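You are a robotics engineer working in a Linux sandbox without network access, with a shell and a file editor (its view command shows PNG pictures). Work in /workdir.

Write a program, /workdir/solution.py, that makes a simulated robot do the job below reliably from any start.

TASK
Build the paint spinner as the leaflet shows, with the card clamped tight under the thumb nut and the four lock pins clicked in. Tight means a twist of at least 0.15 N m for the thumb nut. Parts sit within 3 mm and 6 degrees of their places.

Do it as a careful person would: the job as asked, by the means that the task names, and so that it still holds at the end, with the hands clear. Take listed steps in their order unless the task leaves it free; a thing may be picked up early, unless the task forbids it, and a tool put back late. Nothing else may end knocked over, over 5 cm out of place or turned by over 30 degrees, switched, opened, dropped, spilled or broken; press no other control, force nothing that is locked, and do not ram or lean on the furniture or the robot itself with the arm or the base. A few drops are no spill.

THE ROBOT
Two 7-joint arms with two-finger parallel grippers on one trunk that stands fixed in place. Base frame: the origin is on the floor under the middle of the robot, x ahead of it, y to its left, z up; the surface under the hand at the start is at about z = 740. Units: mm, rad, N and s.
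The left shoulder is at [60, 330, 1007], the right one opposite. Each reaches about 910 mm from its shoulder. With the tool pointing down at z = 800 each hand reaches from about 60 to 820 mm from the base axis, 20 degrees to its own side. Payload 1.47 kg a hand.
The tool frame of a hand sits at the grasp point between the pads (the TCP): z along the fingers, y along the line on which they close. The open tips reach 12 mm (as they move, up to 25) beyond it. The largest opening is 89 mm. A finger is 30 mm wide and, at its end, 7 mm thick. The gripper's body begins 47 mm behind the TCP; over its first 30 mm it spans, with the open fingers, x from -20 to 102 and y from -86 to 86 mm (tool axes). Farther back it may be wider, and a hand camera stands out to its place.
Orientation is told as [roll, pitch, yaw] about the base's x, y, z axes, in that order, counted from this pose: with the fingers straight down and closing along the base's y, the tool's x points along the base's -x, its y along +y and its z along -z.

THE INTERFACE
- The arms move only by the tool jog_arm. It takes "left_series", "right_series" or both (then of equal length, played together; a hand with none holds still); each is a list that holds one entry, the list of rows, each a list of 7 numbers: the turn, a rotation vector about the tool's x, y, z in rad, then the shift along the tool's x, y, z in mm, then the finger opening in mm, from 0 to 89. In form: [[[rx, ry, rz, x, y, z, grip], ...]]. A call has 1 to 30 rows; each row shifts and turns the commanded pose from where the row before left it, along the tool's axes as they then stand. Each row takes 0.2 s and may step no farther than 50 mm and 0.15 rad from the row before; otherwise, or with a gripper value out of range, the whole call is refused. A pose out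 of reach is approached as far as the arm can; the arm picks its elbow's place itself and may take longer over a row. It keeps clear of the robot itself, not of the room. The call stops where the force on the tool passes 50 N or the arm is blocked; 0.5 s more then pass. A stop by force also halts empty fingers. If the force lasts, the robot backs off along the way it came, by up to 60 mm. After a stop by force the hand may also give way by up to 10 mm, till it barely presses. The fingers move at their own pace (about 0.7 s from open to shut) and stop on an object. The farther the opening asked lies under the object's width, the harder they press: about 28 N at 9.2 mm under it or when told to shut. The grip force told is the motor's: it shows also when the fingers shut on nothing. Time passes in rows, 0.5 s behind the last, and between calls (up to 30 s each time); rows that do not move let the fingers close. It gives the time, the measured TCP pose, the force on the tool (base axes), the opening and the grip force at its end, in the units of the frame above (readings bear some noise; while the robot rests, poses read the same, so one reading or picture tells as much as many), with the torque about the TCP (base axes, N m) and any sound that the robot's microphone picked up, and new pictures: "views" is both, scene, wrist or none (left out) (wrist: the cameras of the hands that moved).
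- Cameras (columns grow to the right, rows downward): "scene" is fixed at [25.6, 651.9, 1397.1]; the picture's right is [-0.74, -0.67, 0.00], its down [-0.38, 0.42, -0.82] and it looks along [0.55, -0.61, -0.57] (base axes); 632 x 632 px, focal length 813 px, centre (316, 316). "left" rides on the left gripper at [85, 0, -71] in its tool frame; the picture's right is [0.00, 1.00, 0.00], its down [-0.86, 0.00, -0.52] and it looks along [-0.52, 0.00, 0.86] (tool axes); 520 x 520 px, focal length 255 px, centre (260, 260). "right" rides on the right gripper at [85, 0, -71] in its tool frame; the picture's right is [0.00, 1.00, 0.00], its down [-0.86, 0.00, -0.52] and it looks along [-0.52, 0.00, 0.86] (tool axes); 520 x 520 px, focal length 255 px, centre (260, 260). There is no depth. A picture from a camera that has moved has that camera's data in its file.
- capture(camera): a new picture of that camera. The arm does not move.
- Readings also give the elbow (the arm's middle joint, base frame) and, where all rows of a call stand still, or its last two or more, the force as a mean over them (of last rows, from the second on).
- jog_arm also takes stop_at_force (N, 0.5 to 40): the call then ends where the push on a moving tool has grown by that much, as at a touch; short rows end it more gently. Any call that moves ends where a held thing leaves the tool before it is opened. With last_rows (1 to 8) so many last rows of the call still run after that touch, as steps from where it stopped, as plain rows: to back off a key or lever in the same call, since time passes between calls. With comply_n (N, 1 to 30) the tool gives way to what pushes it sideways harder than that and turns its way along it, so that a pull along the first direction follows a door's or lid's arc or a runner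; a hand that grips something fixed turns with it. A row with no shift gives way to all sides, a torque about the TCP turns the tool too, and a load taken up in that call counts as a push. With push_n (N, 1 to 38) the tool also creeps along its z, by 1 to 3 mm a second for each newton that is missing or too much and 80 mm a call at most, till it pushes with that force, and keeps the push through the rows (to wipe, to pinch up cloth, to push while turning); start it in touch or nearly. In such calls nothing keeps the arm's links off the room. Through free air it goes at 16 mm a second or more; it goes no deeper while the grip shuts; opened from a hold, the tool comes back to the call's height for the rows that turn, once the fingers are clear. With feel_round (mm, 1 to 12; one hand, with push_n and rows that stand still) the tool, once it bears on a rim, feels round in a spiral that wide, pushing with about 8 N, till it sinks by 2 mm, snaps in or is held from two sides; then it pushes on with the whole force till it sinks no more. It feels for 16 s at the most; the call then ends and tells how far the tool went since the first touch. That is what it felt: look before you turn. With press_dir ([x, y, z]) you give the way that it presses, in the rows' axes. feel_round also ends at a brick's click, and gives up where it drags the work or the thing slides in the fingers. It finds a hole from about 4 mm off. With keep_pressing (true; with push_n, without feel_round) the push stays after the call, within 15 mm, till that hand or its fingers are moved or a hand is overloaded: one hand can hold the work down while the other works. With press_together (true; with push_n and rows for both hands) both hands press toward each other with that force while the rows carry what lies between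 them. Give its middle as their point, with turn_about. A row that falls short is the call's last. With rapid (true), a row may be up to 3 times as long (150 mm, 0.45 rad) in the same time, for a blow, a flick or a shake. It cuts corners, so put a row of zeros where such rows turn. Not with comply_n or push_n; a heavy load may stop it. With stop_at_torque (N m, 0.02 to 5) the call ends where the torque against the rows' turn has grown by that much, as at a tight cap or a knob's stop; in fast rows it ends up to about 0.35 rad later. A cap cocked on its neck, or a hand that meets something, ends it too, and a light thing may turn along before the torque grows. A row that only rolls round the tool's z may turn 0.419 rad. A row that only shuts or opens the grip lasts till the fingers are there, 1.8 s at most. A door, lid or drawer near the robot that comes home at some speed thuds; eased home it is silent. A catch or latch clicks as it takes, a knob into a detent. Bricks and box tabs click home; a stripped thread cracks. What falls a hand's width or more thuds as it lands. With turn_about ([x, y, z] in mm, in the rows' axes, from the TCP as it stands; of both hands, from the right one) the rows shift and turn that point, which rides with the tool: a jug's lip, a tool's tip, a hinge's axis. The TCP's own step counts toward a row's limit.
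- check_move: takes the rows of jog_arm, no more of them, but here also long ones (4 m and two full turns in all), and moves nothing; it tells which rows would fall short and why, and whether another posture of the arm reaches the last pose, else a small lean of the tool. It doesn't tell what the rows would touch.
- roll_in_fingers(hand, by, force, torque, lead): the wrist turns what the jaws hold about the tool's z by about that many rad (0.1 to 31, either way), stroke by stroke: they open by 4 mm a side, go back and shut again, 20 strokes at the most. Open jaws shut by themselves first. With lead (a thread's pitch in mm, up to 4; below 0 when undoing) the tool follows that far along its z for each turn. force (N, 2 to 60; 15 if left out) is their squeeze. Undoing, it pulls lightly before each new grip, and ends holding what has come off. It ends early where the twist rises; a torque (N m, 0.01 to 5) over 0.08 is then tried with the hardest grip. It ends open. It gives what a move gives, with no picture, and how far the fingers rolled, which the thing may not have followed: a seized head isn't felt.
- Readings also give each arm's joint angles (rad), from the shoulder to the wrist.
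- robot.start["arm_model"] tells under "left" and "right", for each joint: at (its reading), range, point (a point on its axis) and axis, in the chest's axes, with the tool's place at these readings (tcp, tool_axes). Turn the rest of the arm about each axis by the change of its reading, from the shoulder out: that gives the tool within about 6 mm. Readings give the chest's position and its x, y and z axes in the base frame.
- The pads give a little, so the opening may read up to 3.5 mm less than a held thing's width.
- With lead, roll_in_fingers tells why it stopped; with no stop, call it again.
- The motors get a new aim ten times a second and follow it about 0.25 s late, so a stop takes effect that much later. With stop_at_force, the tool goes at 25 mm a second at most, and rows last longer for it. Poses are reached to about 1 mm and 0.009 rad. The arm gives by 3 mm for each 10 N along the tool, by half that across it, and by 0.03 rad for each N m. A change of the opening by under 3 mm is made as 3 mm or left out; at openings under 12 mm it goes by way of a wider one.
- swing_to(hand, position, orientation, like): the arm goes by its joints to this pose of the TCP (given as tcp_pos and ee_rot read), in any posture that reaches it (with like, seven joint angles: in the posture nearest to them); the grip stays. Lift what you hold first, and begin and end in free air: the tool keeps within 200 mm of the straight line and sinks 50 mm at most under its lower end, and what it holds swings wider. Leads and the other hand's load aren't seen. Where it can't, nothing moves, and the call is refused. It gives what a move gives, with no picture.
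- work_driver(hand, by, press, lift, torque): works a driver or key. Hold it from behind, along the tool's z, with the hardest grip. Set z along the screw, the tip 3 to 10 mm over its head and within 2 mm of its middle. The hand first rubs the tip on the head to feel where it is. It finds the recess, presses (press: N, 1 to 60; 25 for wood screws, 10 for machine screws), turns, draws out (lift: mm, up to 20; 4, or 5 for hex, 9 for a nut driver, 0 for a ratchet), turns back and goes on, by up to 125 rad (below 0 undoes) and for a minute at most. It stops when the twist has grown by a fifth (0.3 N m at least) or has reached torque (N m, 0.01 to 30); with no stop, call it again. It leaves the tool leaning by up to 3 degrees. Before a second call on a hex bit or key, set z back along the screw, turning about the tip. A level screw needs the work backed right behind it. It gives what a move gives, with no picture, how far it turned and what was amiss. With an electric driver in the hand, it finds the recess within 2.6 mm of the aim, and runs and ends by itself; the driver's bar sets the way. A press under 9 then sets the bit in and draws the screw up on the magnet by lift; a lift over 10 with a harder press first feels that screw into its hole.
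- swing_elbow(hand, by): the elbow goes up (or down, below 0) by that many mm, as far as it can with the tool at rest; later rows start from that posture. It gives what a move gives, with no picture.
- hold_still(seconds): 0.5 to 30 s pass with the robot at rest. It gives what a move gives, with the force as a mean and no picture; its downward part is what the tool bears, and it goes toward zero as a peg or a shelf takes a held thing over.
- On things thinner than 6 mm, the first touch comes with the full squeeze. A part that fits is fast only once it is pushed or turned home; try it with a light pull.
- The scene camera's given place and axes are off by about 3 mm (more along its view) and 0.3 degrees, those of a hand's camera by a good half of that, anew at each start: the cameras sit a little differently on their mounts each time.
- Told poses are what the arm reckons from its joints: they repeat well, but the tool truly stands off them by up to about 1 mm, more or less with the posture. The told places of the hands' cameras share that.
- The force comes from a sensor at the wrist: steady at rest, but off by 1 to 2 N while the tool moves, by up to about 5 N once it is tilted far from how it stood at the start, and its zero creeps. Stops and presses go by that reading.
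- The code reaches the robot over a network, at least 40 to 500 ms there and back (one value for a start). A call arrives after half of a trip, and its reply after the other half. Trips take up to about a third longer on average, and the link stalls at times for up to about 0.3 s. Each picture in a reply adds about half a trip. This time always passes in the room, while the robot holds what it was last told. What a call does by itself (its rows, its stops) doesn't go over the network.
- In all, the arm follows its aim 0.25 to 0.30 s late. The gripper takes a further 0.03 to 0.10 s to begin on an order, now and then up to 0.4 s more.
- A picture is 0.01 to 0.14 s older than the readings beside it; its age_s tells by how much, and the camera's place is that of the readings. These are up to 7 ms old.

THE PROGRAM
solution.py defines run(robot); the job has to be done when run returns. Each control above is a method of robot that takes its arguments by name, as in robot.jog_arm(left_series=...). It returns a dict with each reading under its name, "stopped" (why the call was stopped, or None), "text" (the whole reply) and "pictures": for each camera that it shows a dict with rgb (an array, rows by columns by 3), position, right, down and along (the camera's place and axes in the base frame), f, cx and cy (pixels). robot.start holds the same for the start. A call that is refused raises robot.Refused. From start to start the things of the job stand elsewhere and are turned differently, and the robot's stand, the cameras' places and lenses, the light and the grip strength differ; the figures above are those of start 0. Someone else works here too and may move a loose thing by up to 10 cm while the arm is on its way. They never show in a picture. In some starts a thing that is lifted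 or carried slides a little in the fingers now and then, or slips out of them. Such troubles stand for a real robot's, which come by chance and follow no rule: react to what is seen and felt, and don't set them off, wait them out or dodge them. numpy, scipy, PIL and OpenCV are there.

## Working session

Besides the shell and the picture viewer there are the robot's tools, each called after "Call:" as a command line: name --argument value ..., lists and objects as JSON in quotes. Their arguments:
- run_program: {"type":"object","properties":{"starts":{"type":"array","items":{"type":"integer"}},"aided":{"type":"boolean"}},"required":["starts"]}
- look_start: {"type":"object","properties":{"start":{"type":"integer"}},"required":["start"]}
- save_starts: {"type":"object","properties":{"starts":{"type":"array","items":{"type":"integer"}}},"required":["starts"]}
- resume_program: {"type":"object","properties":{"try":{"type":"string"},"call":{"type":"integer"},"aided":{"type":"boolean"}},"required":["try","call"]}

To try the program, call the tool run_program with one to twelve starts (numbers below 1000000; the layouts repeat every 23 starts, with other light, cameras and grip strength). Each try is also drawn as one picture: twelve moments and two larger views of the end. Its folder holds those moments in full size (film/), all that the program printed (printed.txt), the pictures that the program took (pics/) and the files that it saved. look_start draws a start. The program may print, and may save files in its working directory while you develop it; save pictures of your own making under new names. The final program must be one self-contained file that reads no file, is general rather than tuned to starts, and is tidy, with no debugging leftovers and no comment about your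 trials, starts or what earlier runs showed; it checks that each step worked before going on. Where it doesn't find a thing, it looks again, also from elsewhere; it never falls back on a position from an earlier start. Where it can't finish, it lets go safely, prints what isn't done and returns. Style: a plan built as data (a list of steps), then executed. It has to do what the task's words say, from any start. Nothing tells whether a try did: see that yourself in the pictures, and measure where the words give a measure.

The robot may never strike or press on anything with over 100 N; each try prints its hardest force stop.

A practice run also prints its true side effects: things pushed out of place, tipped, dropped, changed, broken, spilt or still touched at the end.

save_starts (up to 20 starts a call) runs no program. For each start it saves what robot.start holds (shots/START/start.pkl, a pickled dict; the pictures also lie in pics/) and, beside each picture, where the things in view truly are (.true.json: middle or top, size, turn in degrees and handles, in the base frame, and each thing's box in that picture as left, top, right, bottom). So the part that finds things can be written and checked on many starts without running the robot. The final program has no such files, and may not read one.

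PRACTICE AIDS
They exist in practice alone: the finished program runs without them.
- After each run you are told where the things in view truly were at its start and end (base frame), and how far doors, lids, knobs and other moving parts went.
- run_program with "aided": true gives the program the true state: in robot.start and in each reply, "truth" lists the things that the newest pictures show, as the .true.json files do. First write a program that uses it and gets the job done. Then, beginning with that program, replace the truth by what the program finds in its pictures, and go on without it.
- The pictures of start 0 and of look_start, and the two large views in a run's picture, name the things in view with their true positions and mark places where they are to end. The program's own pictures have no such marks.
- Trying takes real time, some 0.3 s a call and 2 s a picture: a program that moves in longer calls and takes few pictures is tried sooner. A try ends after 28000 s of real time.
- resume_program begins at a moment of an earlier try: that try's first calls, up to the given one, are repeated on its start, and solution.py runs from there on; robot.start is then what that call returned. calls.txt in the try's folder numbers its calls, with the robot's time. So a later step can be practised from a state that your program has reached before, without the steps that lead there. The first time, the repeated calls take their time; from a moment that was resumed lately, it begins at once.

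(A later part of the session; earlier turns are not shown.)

Call:
run_program --starts '[98,99,100,101,102,103,104,105,106,107]' --aided false

```text
start 98: the program ran to its end; ended at 1117 s after 718 calls; force stops 0; side effects: none; picture: runs/057_start98/film.png
truly, at the start (base frame, mm): spinner base middle [657.0, -23.0, 768.0], turned -92.0 degrees; drip tub middle [743.0, 274.0, 755.0], turned 164.0 degrees; thrust bearing middle [506.0, 347.0, 745.0], turned -148.0 degrees; spinner platter middle [542.0, 221.0, 757.0], turned 22.0 degrees; spin card middle [509.0, -241.0, 759.0], turned -78.0 degrees; splash collar middle [681.0, -304.0, 759.0], turned -61.0 degrees; thumb nut middle [462.0, -353.0, 747.0], turned -145.0 degrees; lock pin middle [548.0, -25.0, 747.0], turned 16.0 degrees; lock pin middle [610.0, 87.0, 747.0], turned 17.0 degrees; lock pin middle [439.0, -54.0, 747.0], turned 138.0 degrees; lock pin middle [414.0, -267.0, 747.0], turned 103.0 degrees; platter rest middle [505.0, 125.0, 749.0], turned -90.0 degrees; card rest middle [509.0, -241.0, 749.0], turned -78.0 degrees; pin holder middle [505.0, -50.0, 748.0], turned -90.0 degrees
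truly, at the end (base frame, mm): spinner base middle [596.0, -29.0, 768.0], turned -91.0 degrees; drip tub middle [595.0, -28.0, 777.0], turned 89.0 degrees; spinner platter middle [596.0, -28.0, 801.0], turned 2.0 degrees; spin card middle [597.0, -28.0, 802.0], turned -127.0 degrees; splash collar middle [595.0, -28.0, 806.0], turned -91.0 degrees; thumb nut middle [596.0, -28.0, 810.0], turned -139.0 degrees; lock pin middle [539.0, 30.0, 798.0], turned 12.0 degrees; lock pin middle [537.0, -85.0, 797.0], turned -14.0 degrees; lock pin middle [652.0, -86.0, 797.0], turned 51.0 degrees; lock pin middle [653.0, 28.0, 797.0], turned -44.0 degrees; platter rest middle [505.0, 125.0, 749.0], turned -90.0 degrees; card rest middle [506.0, -239.0, 749.0], turned -78.0 degrees; pin holder middle [505.0, -50.0, 748.0], turned -90.0 degrees
The paint spinner is built.

start 99: the program ran to its end; ended at 1206 s after 759 calls; force stops 0; side effects: none; picture: runs/057_start99/film.png
truly, at the start (base frame, mm): spinner base middle [602.0, 65.0, 768.0], turned -91.0 degrees; drip tub middle [653.0, 231.0, 755.0], turned -14.0 degrees; thrust bearing middle [705.0, 466.0, 745.0], turned -11.0 degrees; spinner platter middle [487.0, 481.0, 757.0], turned -53.0 degrees; spin card middle [457.0, -68.0, 759.0], turned -88.0 degrees; splash collar middle [612.0, -118.0, 759.0], turned -84.0 degrees; thumb nut middle [376.0, -63.0, 747.0], turned 11.0 degrees; lock pin middle [520.0, 173.0, 747.0], turned 25.0 degrees; lock pin middle [425.0, -268.0, 747.0], turned -21.0 degrees; lock pin middle [484.0, -220.0, 747.0], turned -46.0 degrees; lock pin middle [720.0, -18.0, 747.0], turned -54.0 degrees; pin holder middle [455.0, 100.0, 748.0], turned -90.0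 degrees; platter rest middle [455.0, 275.0, 749.0], turned -90.0 degrees; card rest middle [457.0, -68.0, 749.0], turned -88.0 degrees
truly, at the end (base frame, mm): spinner base middle [551.0, 60.0, 768.0], turned -90.0 degrees; drip tub middle [550.0, 60.0, 777.0], turned -1.0 degrees; spinner platter middle [551.0, 60.0, 801.0], turned -25.0 degrees; spin card middle [550.0, 60.0, 802.0], turned -18.0 degrees; splash collar middle [550.0, 60.0, 806.0], turned -91.0 degrees; thumb nut middle [551.0, 60.0, 810.0], turned 83.0 degrees; lock pin middle [494.0, 118.0, 797.0], turned 44.0 degrees; lock pin middle [608.0, 117.0, 797.0], turned 157.0 degrees; lock pin middle [607.0, 2.0, 797.0], turned 45.0 degrees; lock pin middle [493.0, 4.0, 797.0], turned 16.0 degrees; pin holder middle [455.0, 100.0, 748.0], turned -90.0 degrees; card rest middle [455.0, -70.0, 749.0], turned -89.0 degrees; platter rest middle [455.0, 275.0, 749.0], turned -90.0 degrees
put the bearing on the spindle: the left hand was stopped: stopped in row 13 (left hand): the held thing left the tool; the commanded pose is now the measured one
click a pin into the far left lug: the pin slipped out of the fingers
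click a pin into the near left lug: the pin is not where it was
click a pin into the near left lug: the pin slipped out of the fingers
The paint spinner is built.

start 100: the program ran to its end; ended at 1026 s after 667 calls; force stops 0; side effects: none; picture: runs/057_start100/film.png
truly, at the start (base frame, mm): spinner base middle [660.0, 29.0, 768.0], turned -91.0 degrees; drip tub middle [704.0, 231.0, 755.0], turned 51.0 degrees; thrust bearing middle [628.0, 385.0, 745.0], turned 92.0 degrees; spinner platter middle [516.0, 354.0, 757.0], turned -172.0 degrees; spin card middle [523.0, -137.0, 759.0], turned -101.0 degrees; splash collar middle [793.0, -130.0, 759.0], turned -102.0 degrees; thumb nut middle [586.0, -309.0, 747.0], turned 122.0 degrees; lock pin middle [515.0, 163.0, 747.0], turned -26.0 degrees; lock pin middle [517.0, 28.0, 747.0], turned 88.0 degrees; lock pin middle [459.0, 45.0, 747.0], turned 78.0 degrees; lock pin middle [784.0, 69.0, 747.0], turned -32.0 degrees; card rest middle [523.0, -137.0, 749.0], turned -101.0 degrees; pin holder middle [555.0, 50.0, 748.0], turned -90.0 degrees; platter rest middle [555.0, 225.0, 749.0], turned -90.0 degrees
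truly, at the end (base frame, mm): spinner base middle [640.0, 0.0, 768.0], turned -90.0 degrees; drip tub middle [639.0, 1.0, 777.0], turned 0.0 degrees; spinner platter middle [640.0, 0.0, 801.0], turned 129.0 degrees; spin card middle [639.0, 0.0, 802.0], turned -122.0 degrees; splash collar middle [639.0, 1.0, 806.0], turned -90.0 degrees; thumb nut middle [640.0, 0.0, 810.0], turned 105.0 degrees; lock pin middle [582.0, 58.0, 797.0], turned 28.0 degrees; lock pin middle [696.0, 58.0, 797.0], turned 164.0 degrees; lock pin middle [696.0, -57.0, 797.0], turned 47.0 degrees; lock pin middle [582.0, -57.0, 797.0], turned -73.0 degrees; card rest middle [523.0, -140.0, 749.0], turned -99.0 degrees; platter rest middle [555.0, 225.0, 749.0], turned -90.0 degrees; pin holder middle [555.0, 50.0, 748.0], turned -90.0 degrees
put the thumb nut on the stud: the nut is not where it was
The paint spinner is built.

start 101: the program ran to its end; ended at 1242 s after 845 calls; force stops 0; side effects: none; picture: runs/057_start101/film.png
truly, at the start (base frame, mm): spinner base middle [630.0, -44.0, 768.0], turned -174.0 degrees; drip tub middle [657.0, 193.0, 755.0], turned -103.0 degrees; thrust bearing middle [492.0, 289.0, 745.0], turned -75.0 degrees; spinner platter middle [446.0, 102.0, 765.0], turned -90.0 degrees; spin card middle [438.0, -212.0, 759.0], turned -92.0 degrees; splash collar middle [548.0, -497.0, 759.0], turned -140.0 degrees; thumb nut middle [435.0, -327.0, 747.0], turned 133.0 degrees; lock pin middle [749.0, 31.0, 747.0], turned -62.0 degrees; lock pin middle [364.0, 207.0, 747.0], turned -67.0 degrees; lock pin middle [500.0, 177.0, 747.0], turned -171.0 degrees; lock pin middle [649.0, 74.0, 747.0], turned 63.0 degrees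; platter rest middle [446.0, 102.0, 749.0], turned -90.0 degrees; card rest middle [438.0, -212.0, 749.0], turned -92.0 degrees; pin holder middle [455.0, -50.0, 748.0], turned -90.0 degrees
truly, at the end (base frame, mm): spinner base middle [556.0, -9.0, 768.0], turned 179.0 degrees; drip tub middle [556.0, -9.0, 777.0], turned -91.0 degrees; spinner platter middle [556.0, -9.0, 801.0], turned -93.0 degrees; spin card middle [557.0, -8.0, 802.0], turned -124.0 degrees; splash collar middle [557.0, -8.0, 806.0], turned 179.0 degrees; thumb nut middle [556.0, -9.0, 810.0], turned 143.0 degrees; lock pin middle [498.0, -65.0, 797.0], turned 136.0 degrees; lock pin middle [613.0, -67.0, 797.0], turned 57.0 degrees; lock pin middle [615.0, 48.0, 797.0], turned -43.0 degrees; lock pin middle [500.0, 49.0, 798.0], turned -17.0 degrees; card rest middle [442.0, -217.0, 749.0], turned -90.0 degrees; platter rest middle [447.0, 102.0, 749.0], turned -90.0 degrees; pin holder middle [455.0, -50.0, 748.0], turned -90.0 degrees
stand the base there: the base slipped out of the fingers
click a pin into the near left lug: the left hand was stopped: stopped in row 12 (left hand): the held thing left the tool; the commanded pose is now the measured one
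click a pin into the near right lug: the right hand was stopped: stopped in row 20 (right hand): the held thing left the tool; the commanded pose is now the measured one
click a pin into the near right lug: the pin slipped out of the fingers
click a pin into the near right lug: the left hand was stopped: stopped in row 1 (left hand): the held thing left the tool; the commanded pose is now the measured one
The paint spinner is built.

start 102: the program ran to its end; ended at 1079 s after 709 calls; force stops 0; side effects: none; picture: runs/057_start102/film.png
truly, at the start (base frame, mm): spinner base middle [610.0, -17.0, 768.0], turned -100.0 degrees; drip tub middle [656.0, 330.0, 755.0], turned -30.0 degrees; thrust bearing middle [603.0, 127.0, 745.0], turned 86.0 degrees; spinner platter middle [481.0, 371.0, 757.0], turned -114.0 degrees; spin card middle [574.0, -212.0, 759.0], turned -97.0 degrees; splash collar middle [751.0, -235.0, 759.0], turned -136.0 degrees; thumb nut middle [430.0, -66.0, 747.0], turned -47.0 degrees; lock pin middle [674.0, 108.0, 747.0], turned 7.0 degrees; lock pin middle [710.0, 72.0, 747.0], turned 26.0 degrees; lock pin middle [719.0, -95.0, 747.0], turned -141.0 degrees; lock pin middle [448.0, 26.0, 747.0], turned 124.0 degrees; card rest middle [574.0, -212.0, 749.0], turned -97.0 degrees; platter rest middle [505.0, 175.0, 749.0], turned -90.0 degrees; pin holder middle [505.0, 0.0, 748.0], turned -90.0 degrees
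truly, at the end (base frame, mm): spinner base middle [595.0, 0.0, 768.0], turned -90.0 degrees; drip tub middle [595.0, 0.0, 777.0], turned 0.0 degrees; spinner platter middle [595.0, 1.0, 801.0], turned -145.0 degrees; spin card middle [594.0, 0.0, 802.0], turned -92.0 degrees; splash collar middle [595.0, 0.0, 806.0], turned -90.0 degrees; thumb nut middle [595.0, 1.0, 810.0], turned -69.0 degrees; lock pin middle [652.0, -57.0, 797.0], turned 46.0 degrees; lock pin middle [538.0, -57.0, 797.0], turned -26.0 degrees; lock pin middle [538.0, 58.0, 797.0], turned 30.0 degrees; lock pin middle [653.0, 57.0, 797.0], turned 150.0 degrees; platter rest middle [505.0, 175.0, 749.0], turned -90.0 degrees; card rest middle [574.0, -216.0, 749.0], turned -95.0 degrees; pin holder middle [505.0, 0.0, 748.0], turned -90.0 degrees
click a pin into the far left lug: the pin is not where it was
The paint spinner is built.

start 103: the program ran to its end; ended at 1119 s after 717 calls; force stops 0; side effects: none; picture: runs/057_start103/film.png
truly, at the start (base frame, mm): spinner base middle [638.0, 26.0, 768.0], turned -25.0 degrees; drip tub middle [668.0, 390.0, 755.0], turned -141.0 degrees; thrust bearing middle [532.0, 354.0, 745.0], turned 59.0 degrees; spinner platter middle [448.0, 204.0, 757.0], turned 3.0 degrees; spin card middle [564.0, -192.0, 759.0], turned -99.0 degrees; splash collar middle [742.0, -267.0, 759.0], turned 155.0 degrees; thumb nut middle [447.0, -175.0, 747.0], turned -104.0 degrees; lock pin middle [725.0, 149.0, 747.0], turned -102.0 degrees; lock pin middle [694.0, -137.0, 747.0], turned -44.0 degrees; lock pin middle [569.0, 153.0, 747.0], turned 8.0 degrees; lock pin middle [433.0, 5.0, 747.0], turned -82.0 degrees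; platter rest middle [505.0, 225.0, 749.0], turned -90.0 degrees; pin holder middle [505.0, 50.0, 748.0], turned -90.0 degrees; card rest middle [564.0, -192.0, 749.0], turned -99.0 degrees
truly, at the end (base frame, mm): spinner base middle [596.0, 0.0, 768.0], turned -89.0 degrees; drip tub middle [597.0, 0.0, 777.0], turned -178.0 degrees; spinner platter middle [597.0, 0.0, 801.0], turned -23.0 degrees; spin card middle [597.0, 0.0, 802.0], turned -106.0 degrees; splash collar middle [597.0, 0.0, 806.0], turned -178.0 degrees; thumb nut middle [597.0, 0.0, 810.0], turned -118.0 degrees; lock pin middle [541.0, -60.0, 797.0], turned -9.0 degrees; lock pin middle [537.0, 55.0, 797.0], turned 30.0 degrees; lock pin middle [656.0, -55.0, 797.0], turned 32.0 degrees; lock pin middle [652.0, 59.0, 797.0], turned -46.0 degrees; platter rest middle [505.0, 225.0, 749.0], turned -90.0 degrees; pin holder middle [505.0, 50.0, 748.0], turned -90.0 degrees; card rest middle [564.0, -195.0, 749.0], turned -97.0 degrees
stand the base there: the base is not where it was
click a pin into the near right lug: the left hand was stopped: stopped in row 15 (left hand): the held thing left the tool; the commanded pose is now the measured one
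click a pin into the near right lug: the pin does not lie as it seemed
click a pin into the near right lug: the left hand was stopped: stopped in row 18 (left hand): the held thing left the tool; the commanded pose is now the measured one
The paint spinner is built.

start 104: the program ran to its end; ended at 1271 s after 850 calls; force stops 0; side effects: none; picture: runs/057_start104/film.png
truly, at the start (base frame, mm): spinner base middle [559.0, -119.0, 768.0], turned 175.0 degrees; drip tub middle [663.0, 151.0, 755.0], turned -19.0 degrees; thrust bearing middle [544.0, 123.0, 745.0], turned 160.0 degrees; spinner platter middle [395.0, 229.0, 757.0], turned 42.0 degrees; spin card middle [401.0, -283.0, 759.0], turned -79.0 degrees; splash collar middle [617.0, -288.0, 759.0], turned -94.0 degrees; thumb nut middle [509.0, -391.0, 747.0], turned -72.0 degrees; lock pin middle [399.0, -113.0, 747.0], turned -33.0 degrees; lock pin middle [513.0, 214.0, 747.0], turned 170.0 degrees; lock pin middle [518.0, 77.0, 747.0], turned 74.0 degrees; lock pin middle [690.0, -85.0, 747.0], turned -131.0 degrees; platter rest middle [455.0, 75.0, 749.0], turned -90.0 degrees; card rest middle [401.0, -283.0, 749.0], turned -79.0 degrees; pin holder middle [455.0, -100.0, 748.0], turned -90.0 degrees
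truly, at the end (base frame, mm): spinner base middle [570.0, -15.0, 768.0], turned 179.0 degrees; drip tub middle [570.0, -14.0, 777.0], turned -3.0 degrees; spinner platter middle [570.0, -15.0, 801.0], turned 14.0 degrees; spin card middle [571.0, -14.0, 802.0], turned -78.0 degrees; splash collar middle [570.0, -15.0, 806.0], turned -93.0 degrees; thumb nut middle [570.0, -15.0, 810.0], turned -60.0 degrees; lock pin middle [624.0, -74.0, 797.0], turned -32.0 degrees; lock pin middle [630.0, 40.0, 797.0], turned -47.0 degrees; lock pin middle [515.0, 45.0, 797.0], turned -109.0 degrees; lock pin middle [510.0, -69.0, 797.0], turned -69.0 degrees; pin holder middle [455.0, -100.0, 748.0], turned -90.0 degrees; platter rest middle [455.0, 75.0, 749.0], turned -90.0 degrees; card rest middle [402.0, -282.0, 749.0], turned -80.0 degrees
stand the base there: the right hand was stopped: stopped in row 7 (right hand): the held thing left the tool; the commanded pose is now the measured one
click a pin into the far left lug: the right hand was stopped: stopped in row 16 (right hand): the held thing left the tool; the commanded pose is now the measured one
click a pin into the far right lug: the left hand was stopped: stopped in row 9 (left hand): the held thing left the tool; the commanded pose is now the measured one
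click a pin into the far right lug: the pin does not lie as it seemed
click a pin into the far right lug: the standing pin is not where it was
click a pin into the far right lug: the right hand was stopped: stopped in row 22 (right hand): the held thing left the tool; the commanded pose is now the measured one
click a pin into the near left lug: the pin does not lie as it seemed
The paint spinner is built.

start 105: the program ran to its end; ended at 857 s after 559 calls; force stops 0; side effects: none; picture: runs/057_start105/film.png
truly, at the start (base frame, mm): spinner base middle [682.0, 9.0, 768.0], turned -127.0 degrees; drip tub middle [735.0, 220.0, 755.0], turned 108.0 degrees; thrust bearing middle [475.0, 144.0, 745.0], turned -3.0 degrees; spinner platter middle [561.0, 380.0, 757.0], turned 61.0 degrees; spin card middle [555.0, -175.0, 759.0], turned -90.0 degrees; splash collar middle [717.0, -211.0, 759.0], turned 159.0 degrees; thumb nut middle [494.0, -310.0, 747.0], turned 110.0 degrees; lock pin middle [465.0, -137.0, 747.0], turned -52.0 degrees; lock pin middle [468.0, -11.0, 747.0], turned -41.0 degrees; lock pin middle [563.0, -303.0, 747.0], turned -158.0 degrees; lock pin middle [489.0, 32.0, 747.0], turned -42.0 degrees; card rest middle [555.0, -175.0, 749.0], turned -90.0 degrees; pin holder middle [555.0, 0.0, 748.0], turned -90.0 degrees; platter rest middle [555.0, 175.0, 749.0], turned -90.0 degrees
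truly, at the end (base frame, mm): spinner base middle [682.0, -106.0, 768.0], turned -100.0 degrees; drip tub middle [682.0, -116.0, 788.0], turned 55.0 degrees; spin card middle [682.0, -106.0, 802.0], turned -155.0 degrees; splash collar middle [681.0, -121.0, 817.0], turned 146.0 degrees; thumb nut middle [682.0, -106.0, 810.0], turned 100.0 degrees; lock pin middle [465.0, -137.0, 747.0], turned -52.0 degrees; lock pin middle [761.0, -104.0, 811.0], turned -81.0 degrees; lock pin middle [489.0, 32.0, 747.0], turned -42.0 degrees; platter rest middle [555.0, 175.0, 749.0], turned -90.0 degrees; card rest middle [558.0, -180.0, 749.0], turned -89.0 degrees; pin holder middle [555.0, 0.0, 748.0], turned -90.0 degrees
click a pin into the far right lug: the pin does not go in
click a pin into the far right lug: the spinner is not to be seen
click a pin into the far right lug: the spinner is not to be seen
click a pin into the far right lug: the spinner is not to be seen
click a pin into the far right lug: the spinner is not to be seen
click a pin into the far right lug: the spinner is not to be seen
click a pin into the far right lug: the spinner is not to be seen
click a pin into the far right lug: the spinner is not to be seen
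Not done: click a pin into the far right lug; click a pin into the near left lug; click a pin into the near right lug; take the hands away

start 106: the program ran to its end; ended at 917 s after 561 calls; force stops 0; side effects: none; picture: runs/057_start106/film.png
truly, at the start (base frame, mm): spinner base middle [710.0, 106.0, 768.0], turned -177.0 degrees; drip tub middle [837.0, 282.0, 755.0], turned 116.0 degrees; thrust bearing middle [497.0, 260.0, 745.0], turned 105.0 degrees; spinner platter middle [512.0, 195.0, 758.0], turned -37.0 degrees; spin card middle [514.0, -203.0, 759.0], turned -80.0 degrees; splash collar middle [737.0, -74.0, 759.0], turned -40.0 degrees; thumb nut middle [701.0, -299.0, 747.0], turned -68.0 degrees; lock pin middle [546.0, -110.0, 747.0], turned 157.0 degrees; lock pin middle [469.0, -90.0, 747.0], turned -110.0 degrees; lock pin middle [484.0, 22.0, 747.0], turned 101.0 degrees; lock pin middle [617.0, -254.0, 747.0], turned -155.0 degrees; card rest middle [514.0, -203.0, 749.0], turned -80.0 degrees; pin holder middle [555.0, 0.0, 748.0], turned -90.0 degrees; platter rest middle [555.0, 175.0, 749.0], turned -90.0 degrees
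truly, at the end (base frame, mm): spinner base middle [641.0, 0.0, 768.0], turned 179.0 degrees; drip tub middle [641.0, 0.0, 777.0], turned 0.0 degrees; spinner platter middle [641.0, 0.0, 801.0], turned -50.0 degrees; spin card middle [641.0, 1.0, 802.0], turned -65.0 degrees; splash collar middle [596.0, -440.0, 759.0], turned 0.0 degrees; thumb nut middle [675.0, 248.0, 748.0], turned 165.0 degrees; lock pin middle [546.0, -110.0, 747.0], turned 157.0 degrees; lock pin middle [469.0, -90.0, 747.0], turned -110.0 degrees; lock pin middle [484.0, 22.0, 747.0], turned 101.0 degrees; card rest middle [513.0, -205.0, 749.0], turned -81.0 degrees; platter rest middle [555.0, 175.0, 749.0], turned -90.0 degrees; pin holder middle [555.0, 0.0, 748.0], turned -90.0 degrees
put the thumb nut on the stud: the right hand was stopped: stopped in row 7 (right hand): the held thing left the tool; the commanded pose is now the measured one
put the thumb nut on the stud: the nut does not sit right
put the thumb nut on the stud: the nut does not sit right
put the thumb nut on the stud: the nut does not sit right
put the thumb nut on the stud: the nut does not sit right
put the thumb nut on the stud: the nut does not sit right
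put the thumb nut on the stud: the nut does not go in
put the thumb nut on the stud: the nut met something above the table
the nut met something above the table
Not done: put the thumb nut on the stud; tighten the thumb nut; put the splash collar on the tub; click a pin into the far left lug; click a pin into the far right lug; click a pin into the near left lug; click a pin into the near right lug; take the hands away

start 107: the program ran to its end; ended at 1123 s after 715 calls; force stops 0; side effects: none; picture: runs/057_start107/film.png
truly, at the start (base frame, mm): spinner base middle [717.0, 76.0, 768.0], turned -14.0 degrees; drip tub middle [721.0, 262.0, 755.0], turned 81.0 degrees; thrust bearing middle [525.0, 304.0, 745.0], turned 142.0 degrees; spinner platter middle [490.0, 220.0, 758.0], turned 96.0 degrees; spin card middle [516.0, -112.0, 759.0], turned -93.0 degrees; splash collar middle [669.0, -108.0, 759.0], turned 83.0 degrees; thumb nut middle [728.0, -307.0, 747.0], turned -109.0 degrees; lock pin middle [475.0, 344.0, 747.0], turned -142.0 degrees; lock pin middle [614.0, -251.0, 747.0], turned 72.0 degrees; lock pin middle [680.0, -222.0, 747.0], turned 40.0 degrees; lock pin middle [455.0, 47.0, 747.0], turned -28.0 degrees; card rest middle [516.0, -112.0, 749.0], turned -93.0 degrees; platter rest middle [531.0, 196.0, 749.0], turned -80.0 degrees; pin holder middle [505.0, 50.0, 748.0], turned -90.0 degrees
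truly, at the end (base frame, mm): spinner base middle [594.0, 70.0, 768.0], turned 0.0 degrees; drip tub middle [594.0, 70.0, 777.0], turned 91.0 degrees; spinner platter middle [595.0, 70.0, 801.0], turned 50.0 degrees; spin card middle [595.0, 70.0, 802.0], turned -150.0 degrees; splash collar middle [594.0, 70.0, 806.0], turned 91.0 degrees; thumb nut middle [595.0, 70.0, 810.0], turned -130.0 degrees; lock pin middle [652.0, 14.0, 797.0], turned 45.0 degrees; lock pin middle [651.0, 128.0, 797.0], turned -49.0 degrees; lock pin middle [536.0, 126.0, 797.0], turned -106.0 degrees; lock pin middle [538.0, 12.0, 797.0], turned -43.0 degrees; card rest middle [516.0, -115.0, 749.0], turned -92.0 degrees; platter rest middle [531.0, 196.0, 749.0], turned -80.0 degrees; pin holder middle [505.0, 50.0, 748.0], turned -90.0 degrees
click a pin into the near left lug: the right hand was stopped: stopped in row 12 (right hand): the held thing left the tool; the commanded pose is now the measured one
The paint spinner is built.
```

View /workdir/runs/057_start105/film.png

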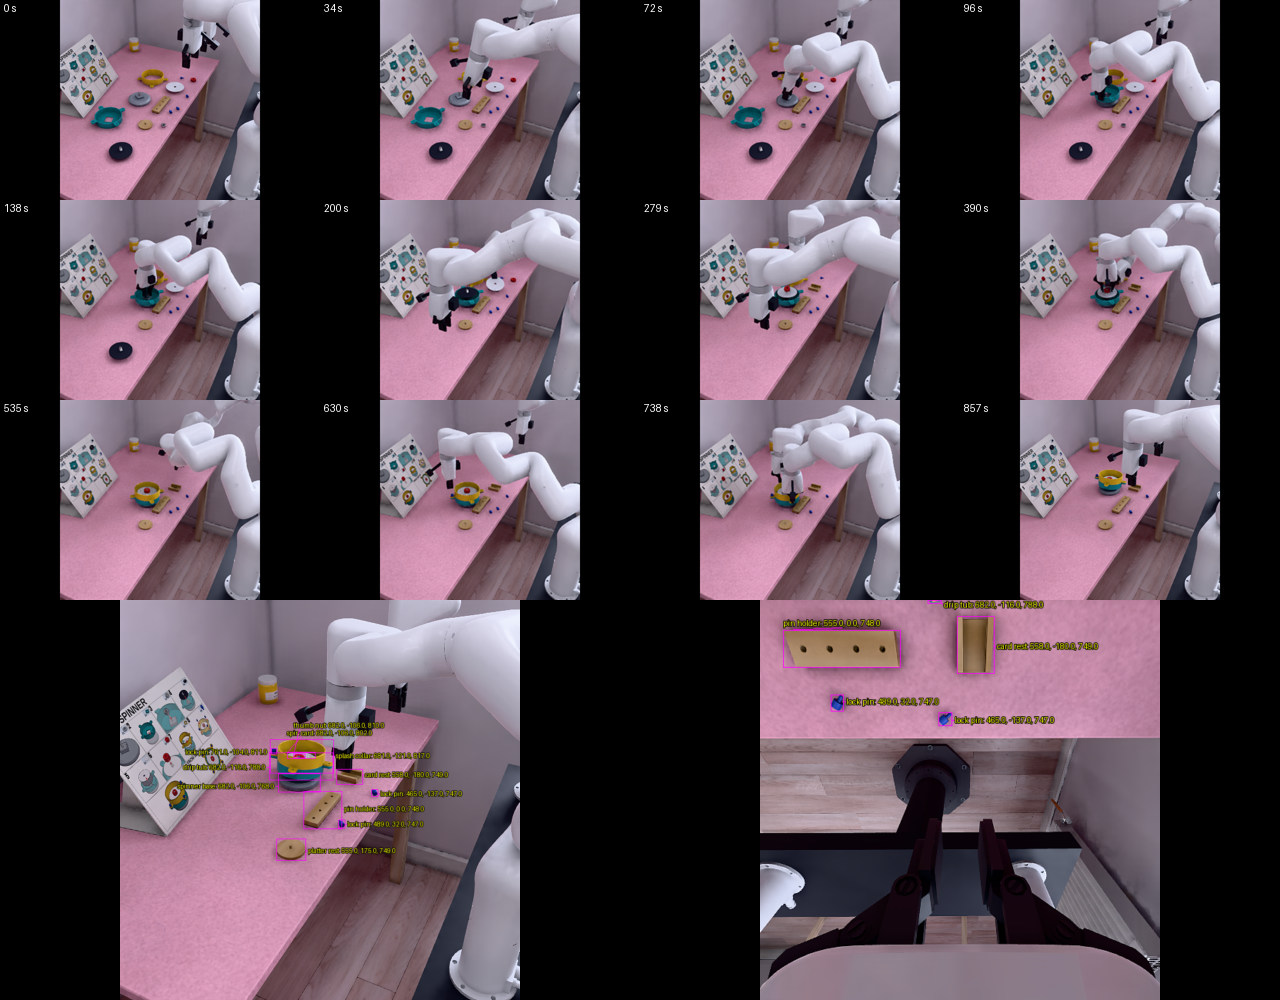

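```bash
cd /workdir; ls runs/057_start105; ls runs/057_start105/pics | tr '\n' ' ' | cut -c1-3000; echo; tail -150 runs/057_start105/calls.txt | tr '\n' ';' | cut -c1-3500; ls runs/057_start106/pics | grep png | tr '\n' ' '
```

```text
calls.txt
film
film.png
pics
printed.txt
solution.py
000_left.json 000_left.png 000_right.json 000_right.png 000_scene.json 000_scene.png 007_left.json 007_left.png 011_left.json 011_left.png 014_left.json 014_left.png 018_left.json 018_left.png 021_right.json 021_right.png 025_right.json 025_right.png 028_right.json 028_right.png 032_right.json 032_right.png 037_left.json 037_left.png 041_left.json 041_left.png 045_left.json 045_left.png 053_left.json 053_left.png 058_left.json 058_left.png 066_left.json 066_left.png 070_left.json 070_left.png 075_left.json 075_left.png 080_left.json 080_left.png 085_left.json 085_left.png 094_left.json 094_left.png 097_left.json 097_left.png 102_left.json 102_left.png 107_left.json 107_left.png 111_left.json 111_left.png 121_left.json 121_left.png 125_left.json 125_left.png 129_left.json 129_left.png 134_left.json 134_left.png 138_left.json 138_left.png 146_left.json 146_left.png 151_right.json 151_right.png 158_right.json 158_right.png 169_left.json 169_left.png 174_left.json 174_left.png 180_left.json 180_left.png 190_left.json 190_left.png 199_right.json 199_right.png 204_right.json 204_right.png 208_right.json 208_right.png 213_right.json 213_right.png 220_right.json 220_right.png 227_left.json 227_left.png 345_left.json 345_left.png 351_right.json 351_right.png 359_right.json 359_right.png 363_right.json 363_right.png 367_right.json 367_right.png 378_right.json 378_right.png 381_right.json 381_right.png 387_right.json 387_right.png 392_right.json 392_right.png 396_left.json 396_left.png 399_left.json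 399_left.png 410_left.json 410_left.png 414_left.json 414_left.png 418_left.json 418_left.png 421_right.json 421_right.png 427_left.json 427_left.png 447_left.json 447_left.png 464_left.json 464_left.png 469_left.json 469_left.png 473_left.json 473_left.png 476_right.json 476_right.png 479_right.json 479_right.png 488_right.json 488_right.png 492_right.json 492_right.png 495_right.json 495_right.png 498_left.json 498_left.png 504_right.json 504_right.png 583_right.json 583_right.png 586_right.json 586_right.png 589_right.json 589_right.png 593_right.json 593_right.png 596_right.json 596_right.png 599_right.json 599_right.png 602_right.json 602_right.png 610_right.json 610_right.png 

410 624.1 s jog_arm;411 625.1 s jog_arm;412 629.9 s jog_arm;413 634.4 s jog_arm;414 635.6 s hold_still;415 635.7 s capture;416 636.8 s jog_arm;417 638.8 s jog_arm;418 640.1 s jog_arm;419 641.2 s hold_still;420 641.3 s capture;421 642.7 s jog_arm;422 648.6 s jog_arm;423 649.8 s hold_still;424 649.9 s capture;425 653.3 s jog_arm;426 654.4 s hold_still;427 654.5 s capture;428 656.0 s jog_arm;429 657.1 s hold_still;430 657.3 s capture;431 658.4 s jog_arm;432 659.9 s jog_arm;433 660.7 s jog_arm;434 661.8 s jog_arm;435 662.8 s jog_arm;436 664.4 s jog_arm;437 665.6 s hold_still;438 665.7 s capture;439 670.8 s jog_arm;440 674.3 s jog_arm;441 675.4 s hold_still;442 675.5 s capture;443 676.9 s jog_arm;444 678.0 s hold_still;445 678.2 s capture;446 683.0 s jog_arm;447 684.1 s hold_still;448 684.3 s capture;449 685.6 s jog_arm;450 687.1 s jog_arm;451 688.2 s hold_still;452 690.4 s jog_arm;453 691.5 s hold_still;454 691.6 s capture;455 692.8 s jog_arm;456 693.8 s jog_arm;457 694.9 s hold_still;458 696.7 s jog_arm;459 698.6 s jog_arm;460 700.4 s jog_arm;461 702.3 s jog_arm;462 704.1 s jog_arm;463 705.9 s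 jog_arm;464 707.8 s jog_arm;465 709.6 s jog_arm;466 711.5 s jog_arm;467 713.3 s jog_arm;468 715.1 s jog_arm;469 717.0 s jog_arm;470 718.8 s jog_arm;471 719.7 s jog_arm;472 720.5 s jog_arm;473 722.4 s jog_arm;474 724.2 s jog_arm;475 726.0 s jog_arm;476 727.9 s jog_arm;477 729.7 s jog_arm;478 731.6 s jog_arm;479 733.4 s jog_arm;480 735.3 s jog_arm;481 737.1 s jog_arm;482 737.9 s jog_arm;483 738.8 s jog_arm;484 739.6 s jog_arm;485 741.5 s jog_arm;486 743.3 s jog_arm;487 745.2 s jog_arm;488 747.0 s jog_arm;489 748.8 s jog_arm;490 750.7 s jog_arm;491 752.5 s jog_arm;492 754.4 s jog_arm;493 755.2 s jog_arm;494 756.0 s jog_arm;495 756.9 s jog_arm;496 757.7 s jog_arm;497 759.6 s jog_arm;498 761.4 s jog_arm;499 763.2 s jog_arm;500 765.1 s jog_arm;501 766.9 s jog_arm;502 768.8 s jog_arm;503 770.6 s jog_arm;504 772.5 s jog_arm;505 773.3 s jog_arm;506 774.1 s jog_arm;507 775.0 s jog_arm;508 776.8 s jog_arm;509 778.7 s jog_arm;510 780.5 s jog_arm;511 782.4 s jog_arm;512 784.2 s jog_arm;513 786.0 s jog_arm;514 787.9 s jog_arm;515 788.7 s jog_arm;516 789.6 s jog_arm;517 790.4 s jog_arm;518 791.2 s jog_arm;519 793.1 s jog_arm;520 794.9 s jog_arm;521 796.8 s jog_arm;522 798.6 s jog_arm;523 800.5 s jog_arm;524 802.3 s jog_arm;525 804.1 s jog_arm;526 805.2 s jog_arm;527 806.2 s jog_arm;528 808.6 s jog_arm;529 809.8 s hold_still;530 809.9 s capture;531 812.5 s jog_arm;532 813.7 s hold_still;533 813.8 s capture;534 815.7 s jog_arm;535 816.8 s hold_still;536 816.9 s capture;537 818.8 s jog_arm;538 820.0 s hold_still;539 820.1 s capture;540 822.7 s jog_arm;541 823.9 s hold_still;542 824.0 s capture;543 825.9 s jog_arm;544 827.0 s hold_still;545 827.1 s capture;546 829.0 s jog_arm;547 830.1 s hold_still;548 830.3 s capture;549 835.4 s jog_arm;550 838.4 s jog_arm;551 839.9 s jog_arm;552 840.9 s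 jog_arm;553 842.3 s jog_arm;554 846.6 s jog_arm;555 847.8 s hold_still;556 847.9 s capture;557 851.1 s jog_arm;558 854.1 s jog_arm;559 857.2 s jog_arm;
000_left.png 000_right.png 000_scene.png 007_left.png 011_left.png 014_left.png 018_left.png 022_right.png 025_right.png 029_right.png 033_right.png 043_left.png 049_right.png 056_right.png 061_right.png 076_left.png 084_left.png 089_left.png 097_left.png 101_left.png 108_left.png 113_left.png 117_left.png 127_left.png 131_left.png 141_left.png 145_left.png 150_left.png 159_left.png 162_left.png 168_left.png 173_left.png 177_left.png 185_left.png 190_right.png 199_right.png 210_left.png 216_left.png 219_left.png 230_left.png 237_right.png 241_right.png 247_right.png 250_right.png 254_right.png 259_right.png 263_right.png 269_right.png 275_right.png 284_right.png 289_left.png 294_left.png 298_left.png 302_left.png 311_left.png 320_left.png 328_left.png 335_left.png 342_left.png 353_left.png 356_left.png 361_left.png 365_left.png 369_left.png 375_left.png 384_left.png 388_right.png 393_right.png 397_right.png 402_right.png 409_right.png 417_right.png 422_left.png 427_left.png 431_left.png 435_left.png 442_left.png 452_left.png 460_left.png 468_left.png 477_left.png 485_left.png 488_left.png 492_left.png 496_left.png 501_left.png 508_left.png 516_left.png 524_left.png 533_left.png 541_left.png 549_left.png 558_left.png 564_left.png 569_left.png 574_left.png 581_left.png 587_left.png 593_left.png 597_left.png 603_left.png 613_left.png 
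```

```bash
cd /workdir; cat > dev/grid.py <<'EOF'
import sys,cv2,numpy as np,glob
run,cols,size=sys.argv[1],int(sys.argv[2]),int(sys.argv[3]); ims=[]
for n in sys.argv[4:]:
    n,*c=n.split(':'); f=glob.glob(f'/workdir/runs/{run}/pics/{int(n):03d}_*.png')[0]; im=cv2.imread(f)
    if c: x,y,w=map(int,c[0].split(',')); im=im[y:y+w,x:x+w]
    im=cv2.resize(im,(size,size),interpolation=cv2.INTER_CUBIC); cv2.putText(im,f.split('/')[-1][:-4],(4,16),0,0.55,(255,255,255),2); ims.append(im)
while len(ims)%cols: ims.append(np.zeros_like(ims[0]))
cv2.imwrite('/workdir/tmp/a.png',np.vstack([np.hstack(ims[i:i+cols]) for i in range(0,len(ims),cols)]))
EOF
python3 dev/grid.py 057_start105 3 430 410 414 418 427 492 495 498 504 583; cp tmp/a.png tmp/b.png; python3 dev/grid.py 057_start106 4 330 263 269 275 284 289 294 298 302 311 320 328 335 342 353 356 361
```

```text
(no output)
```

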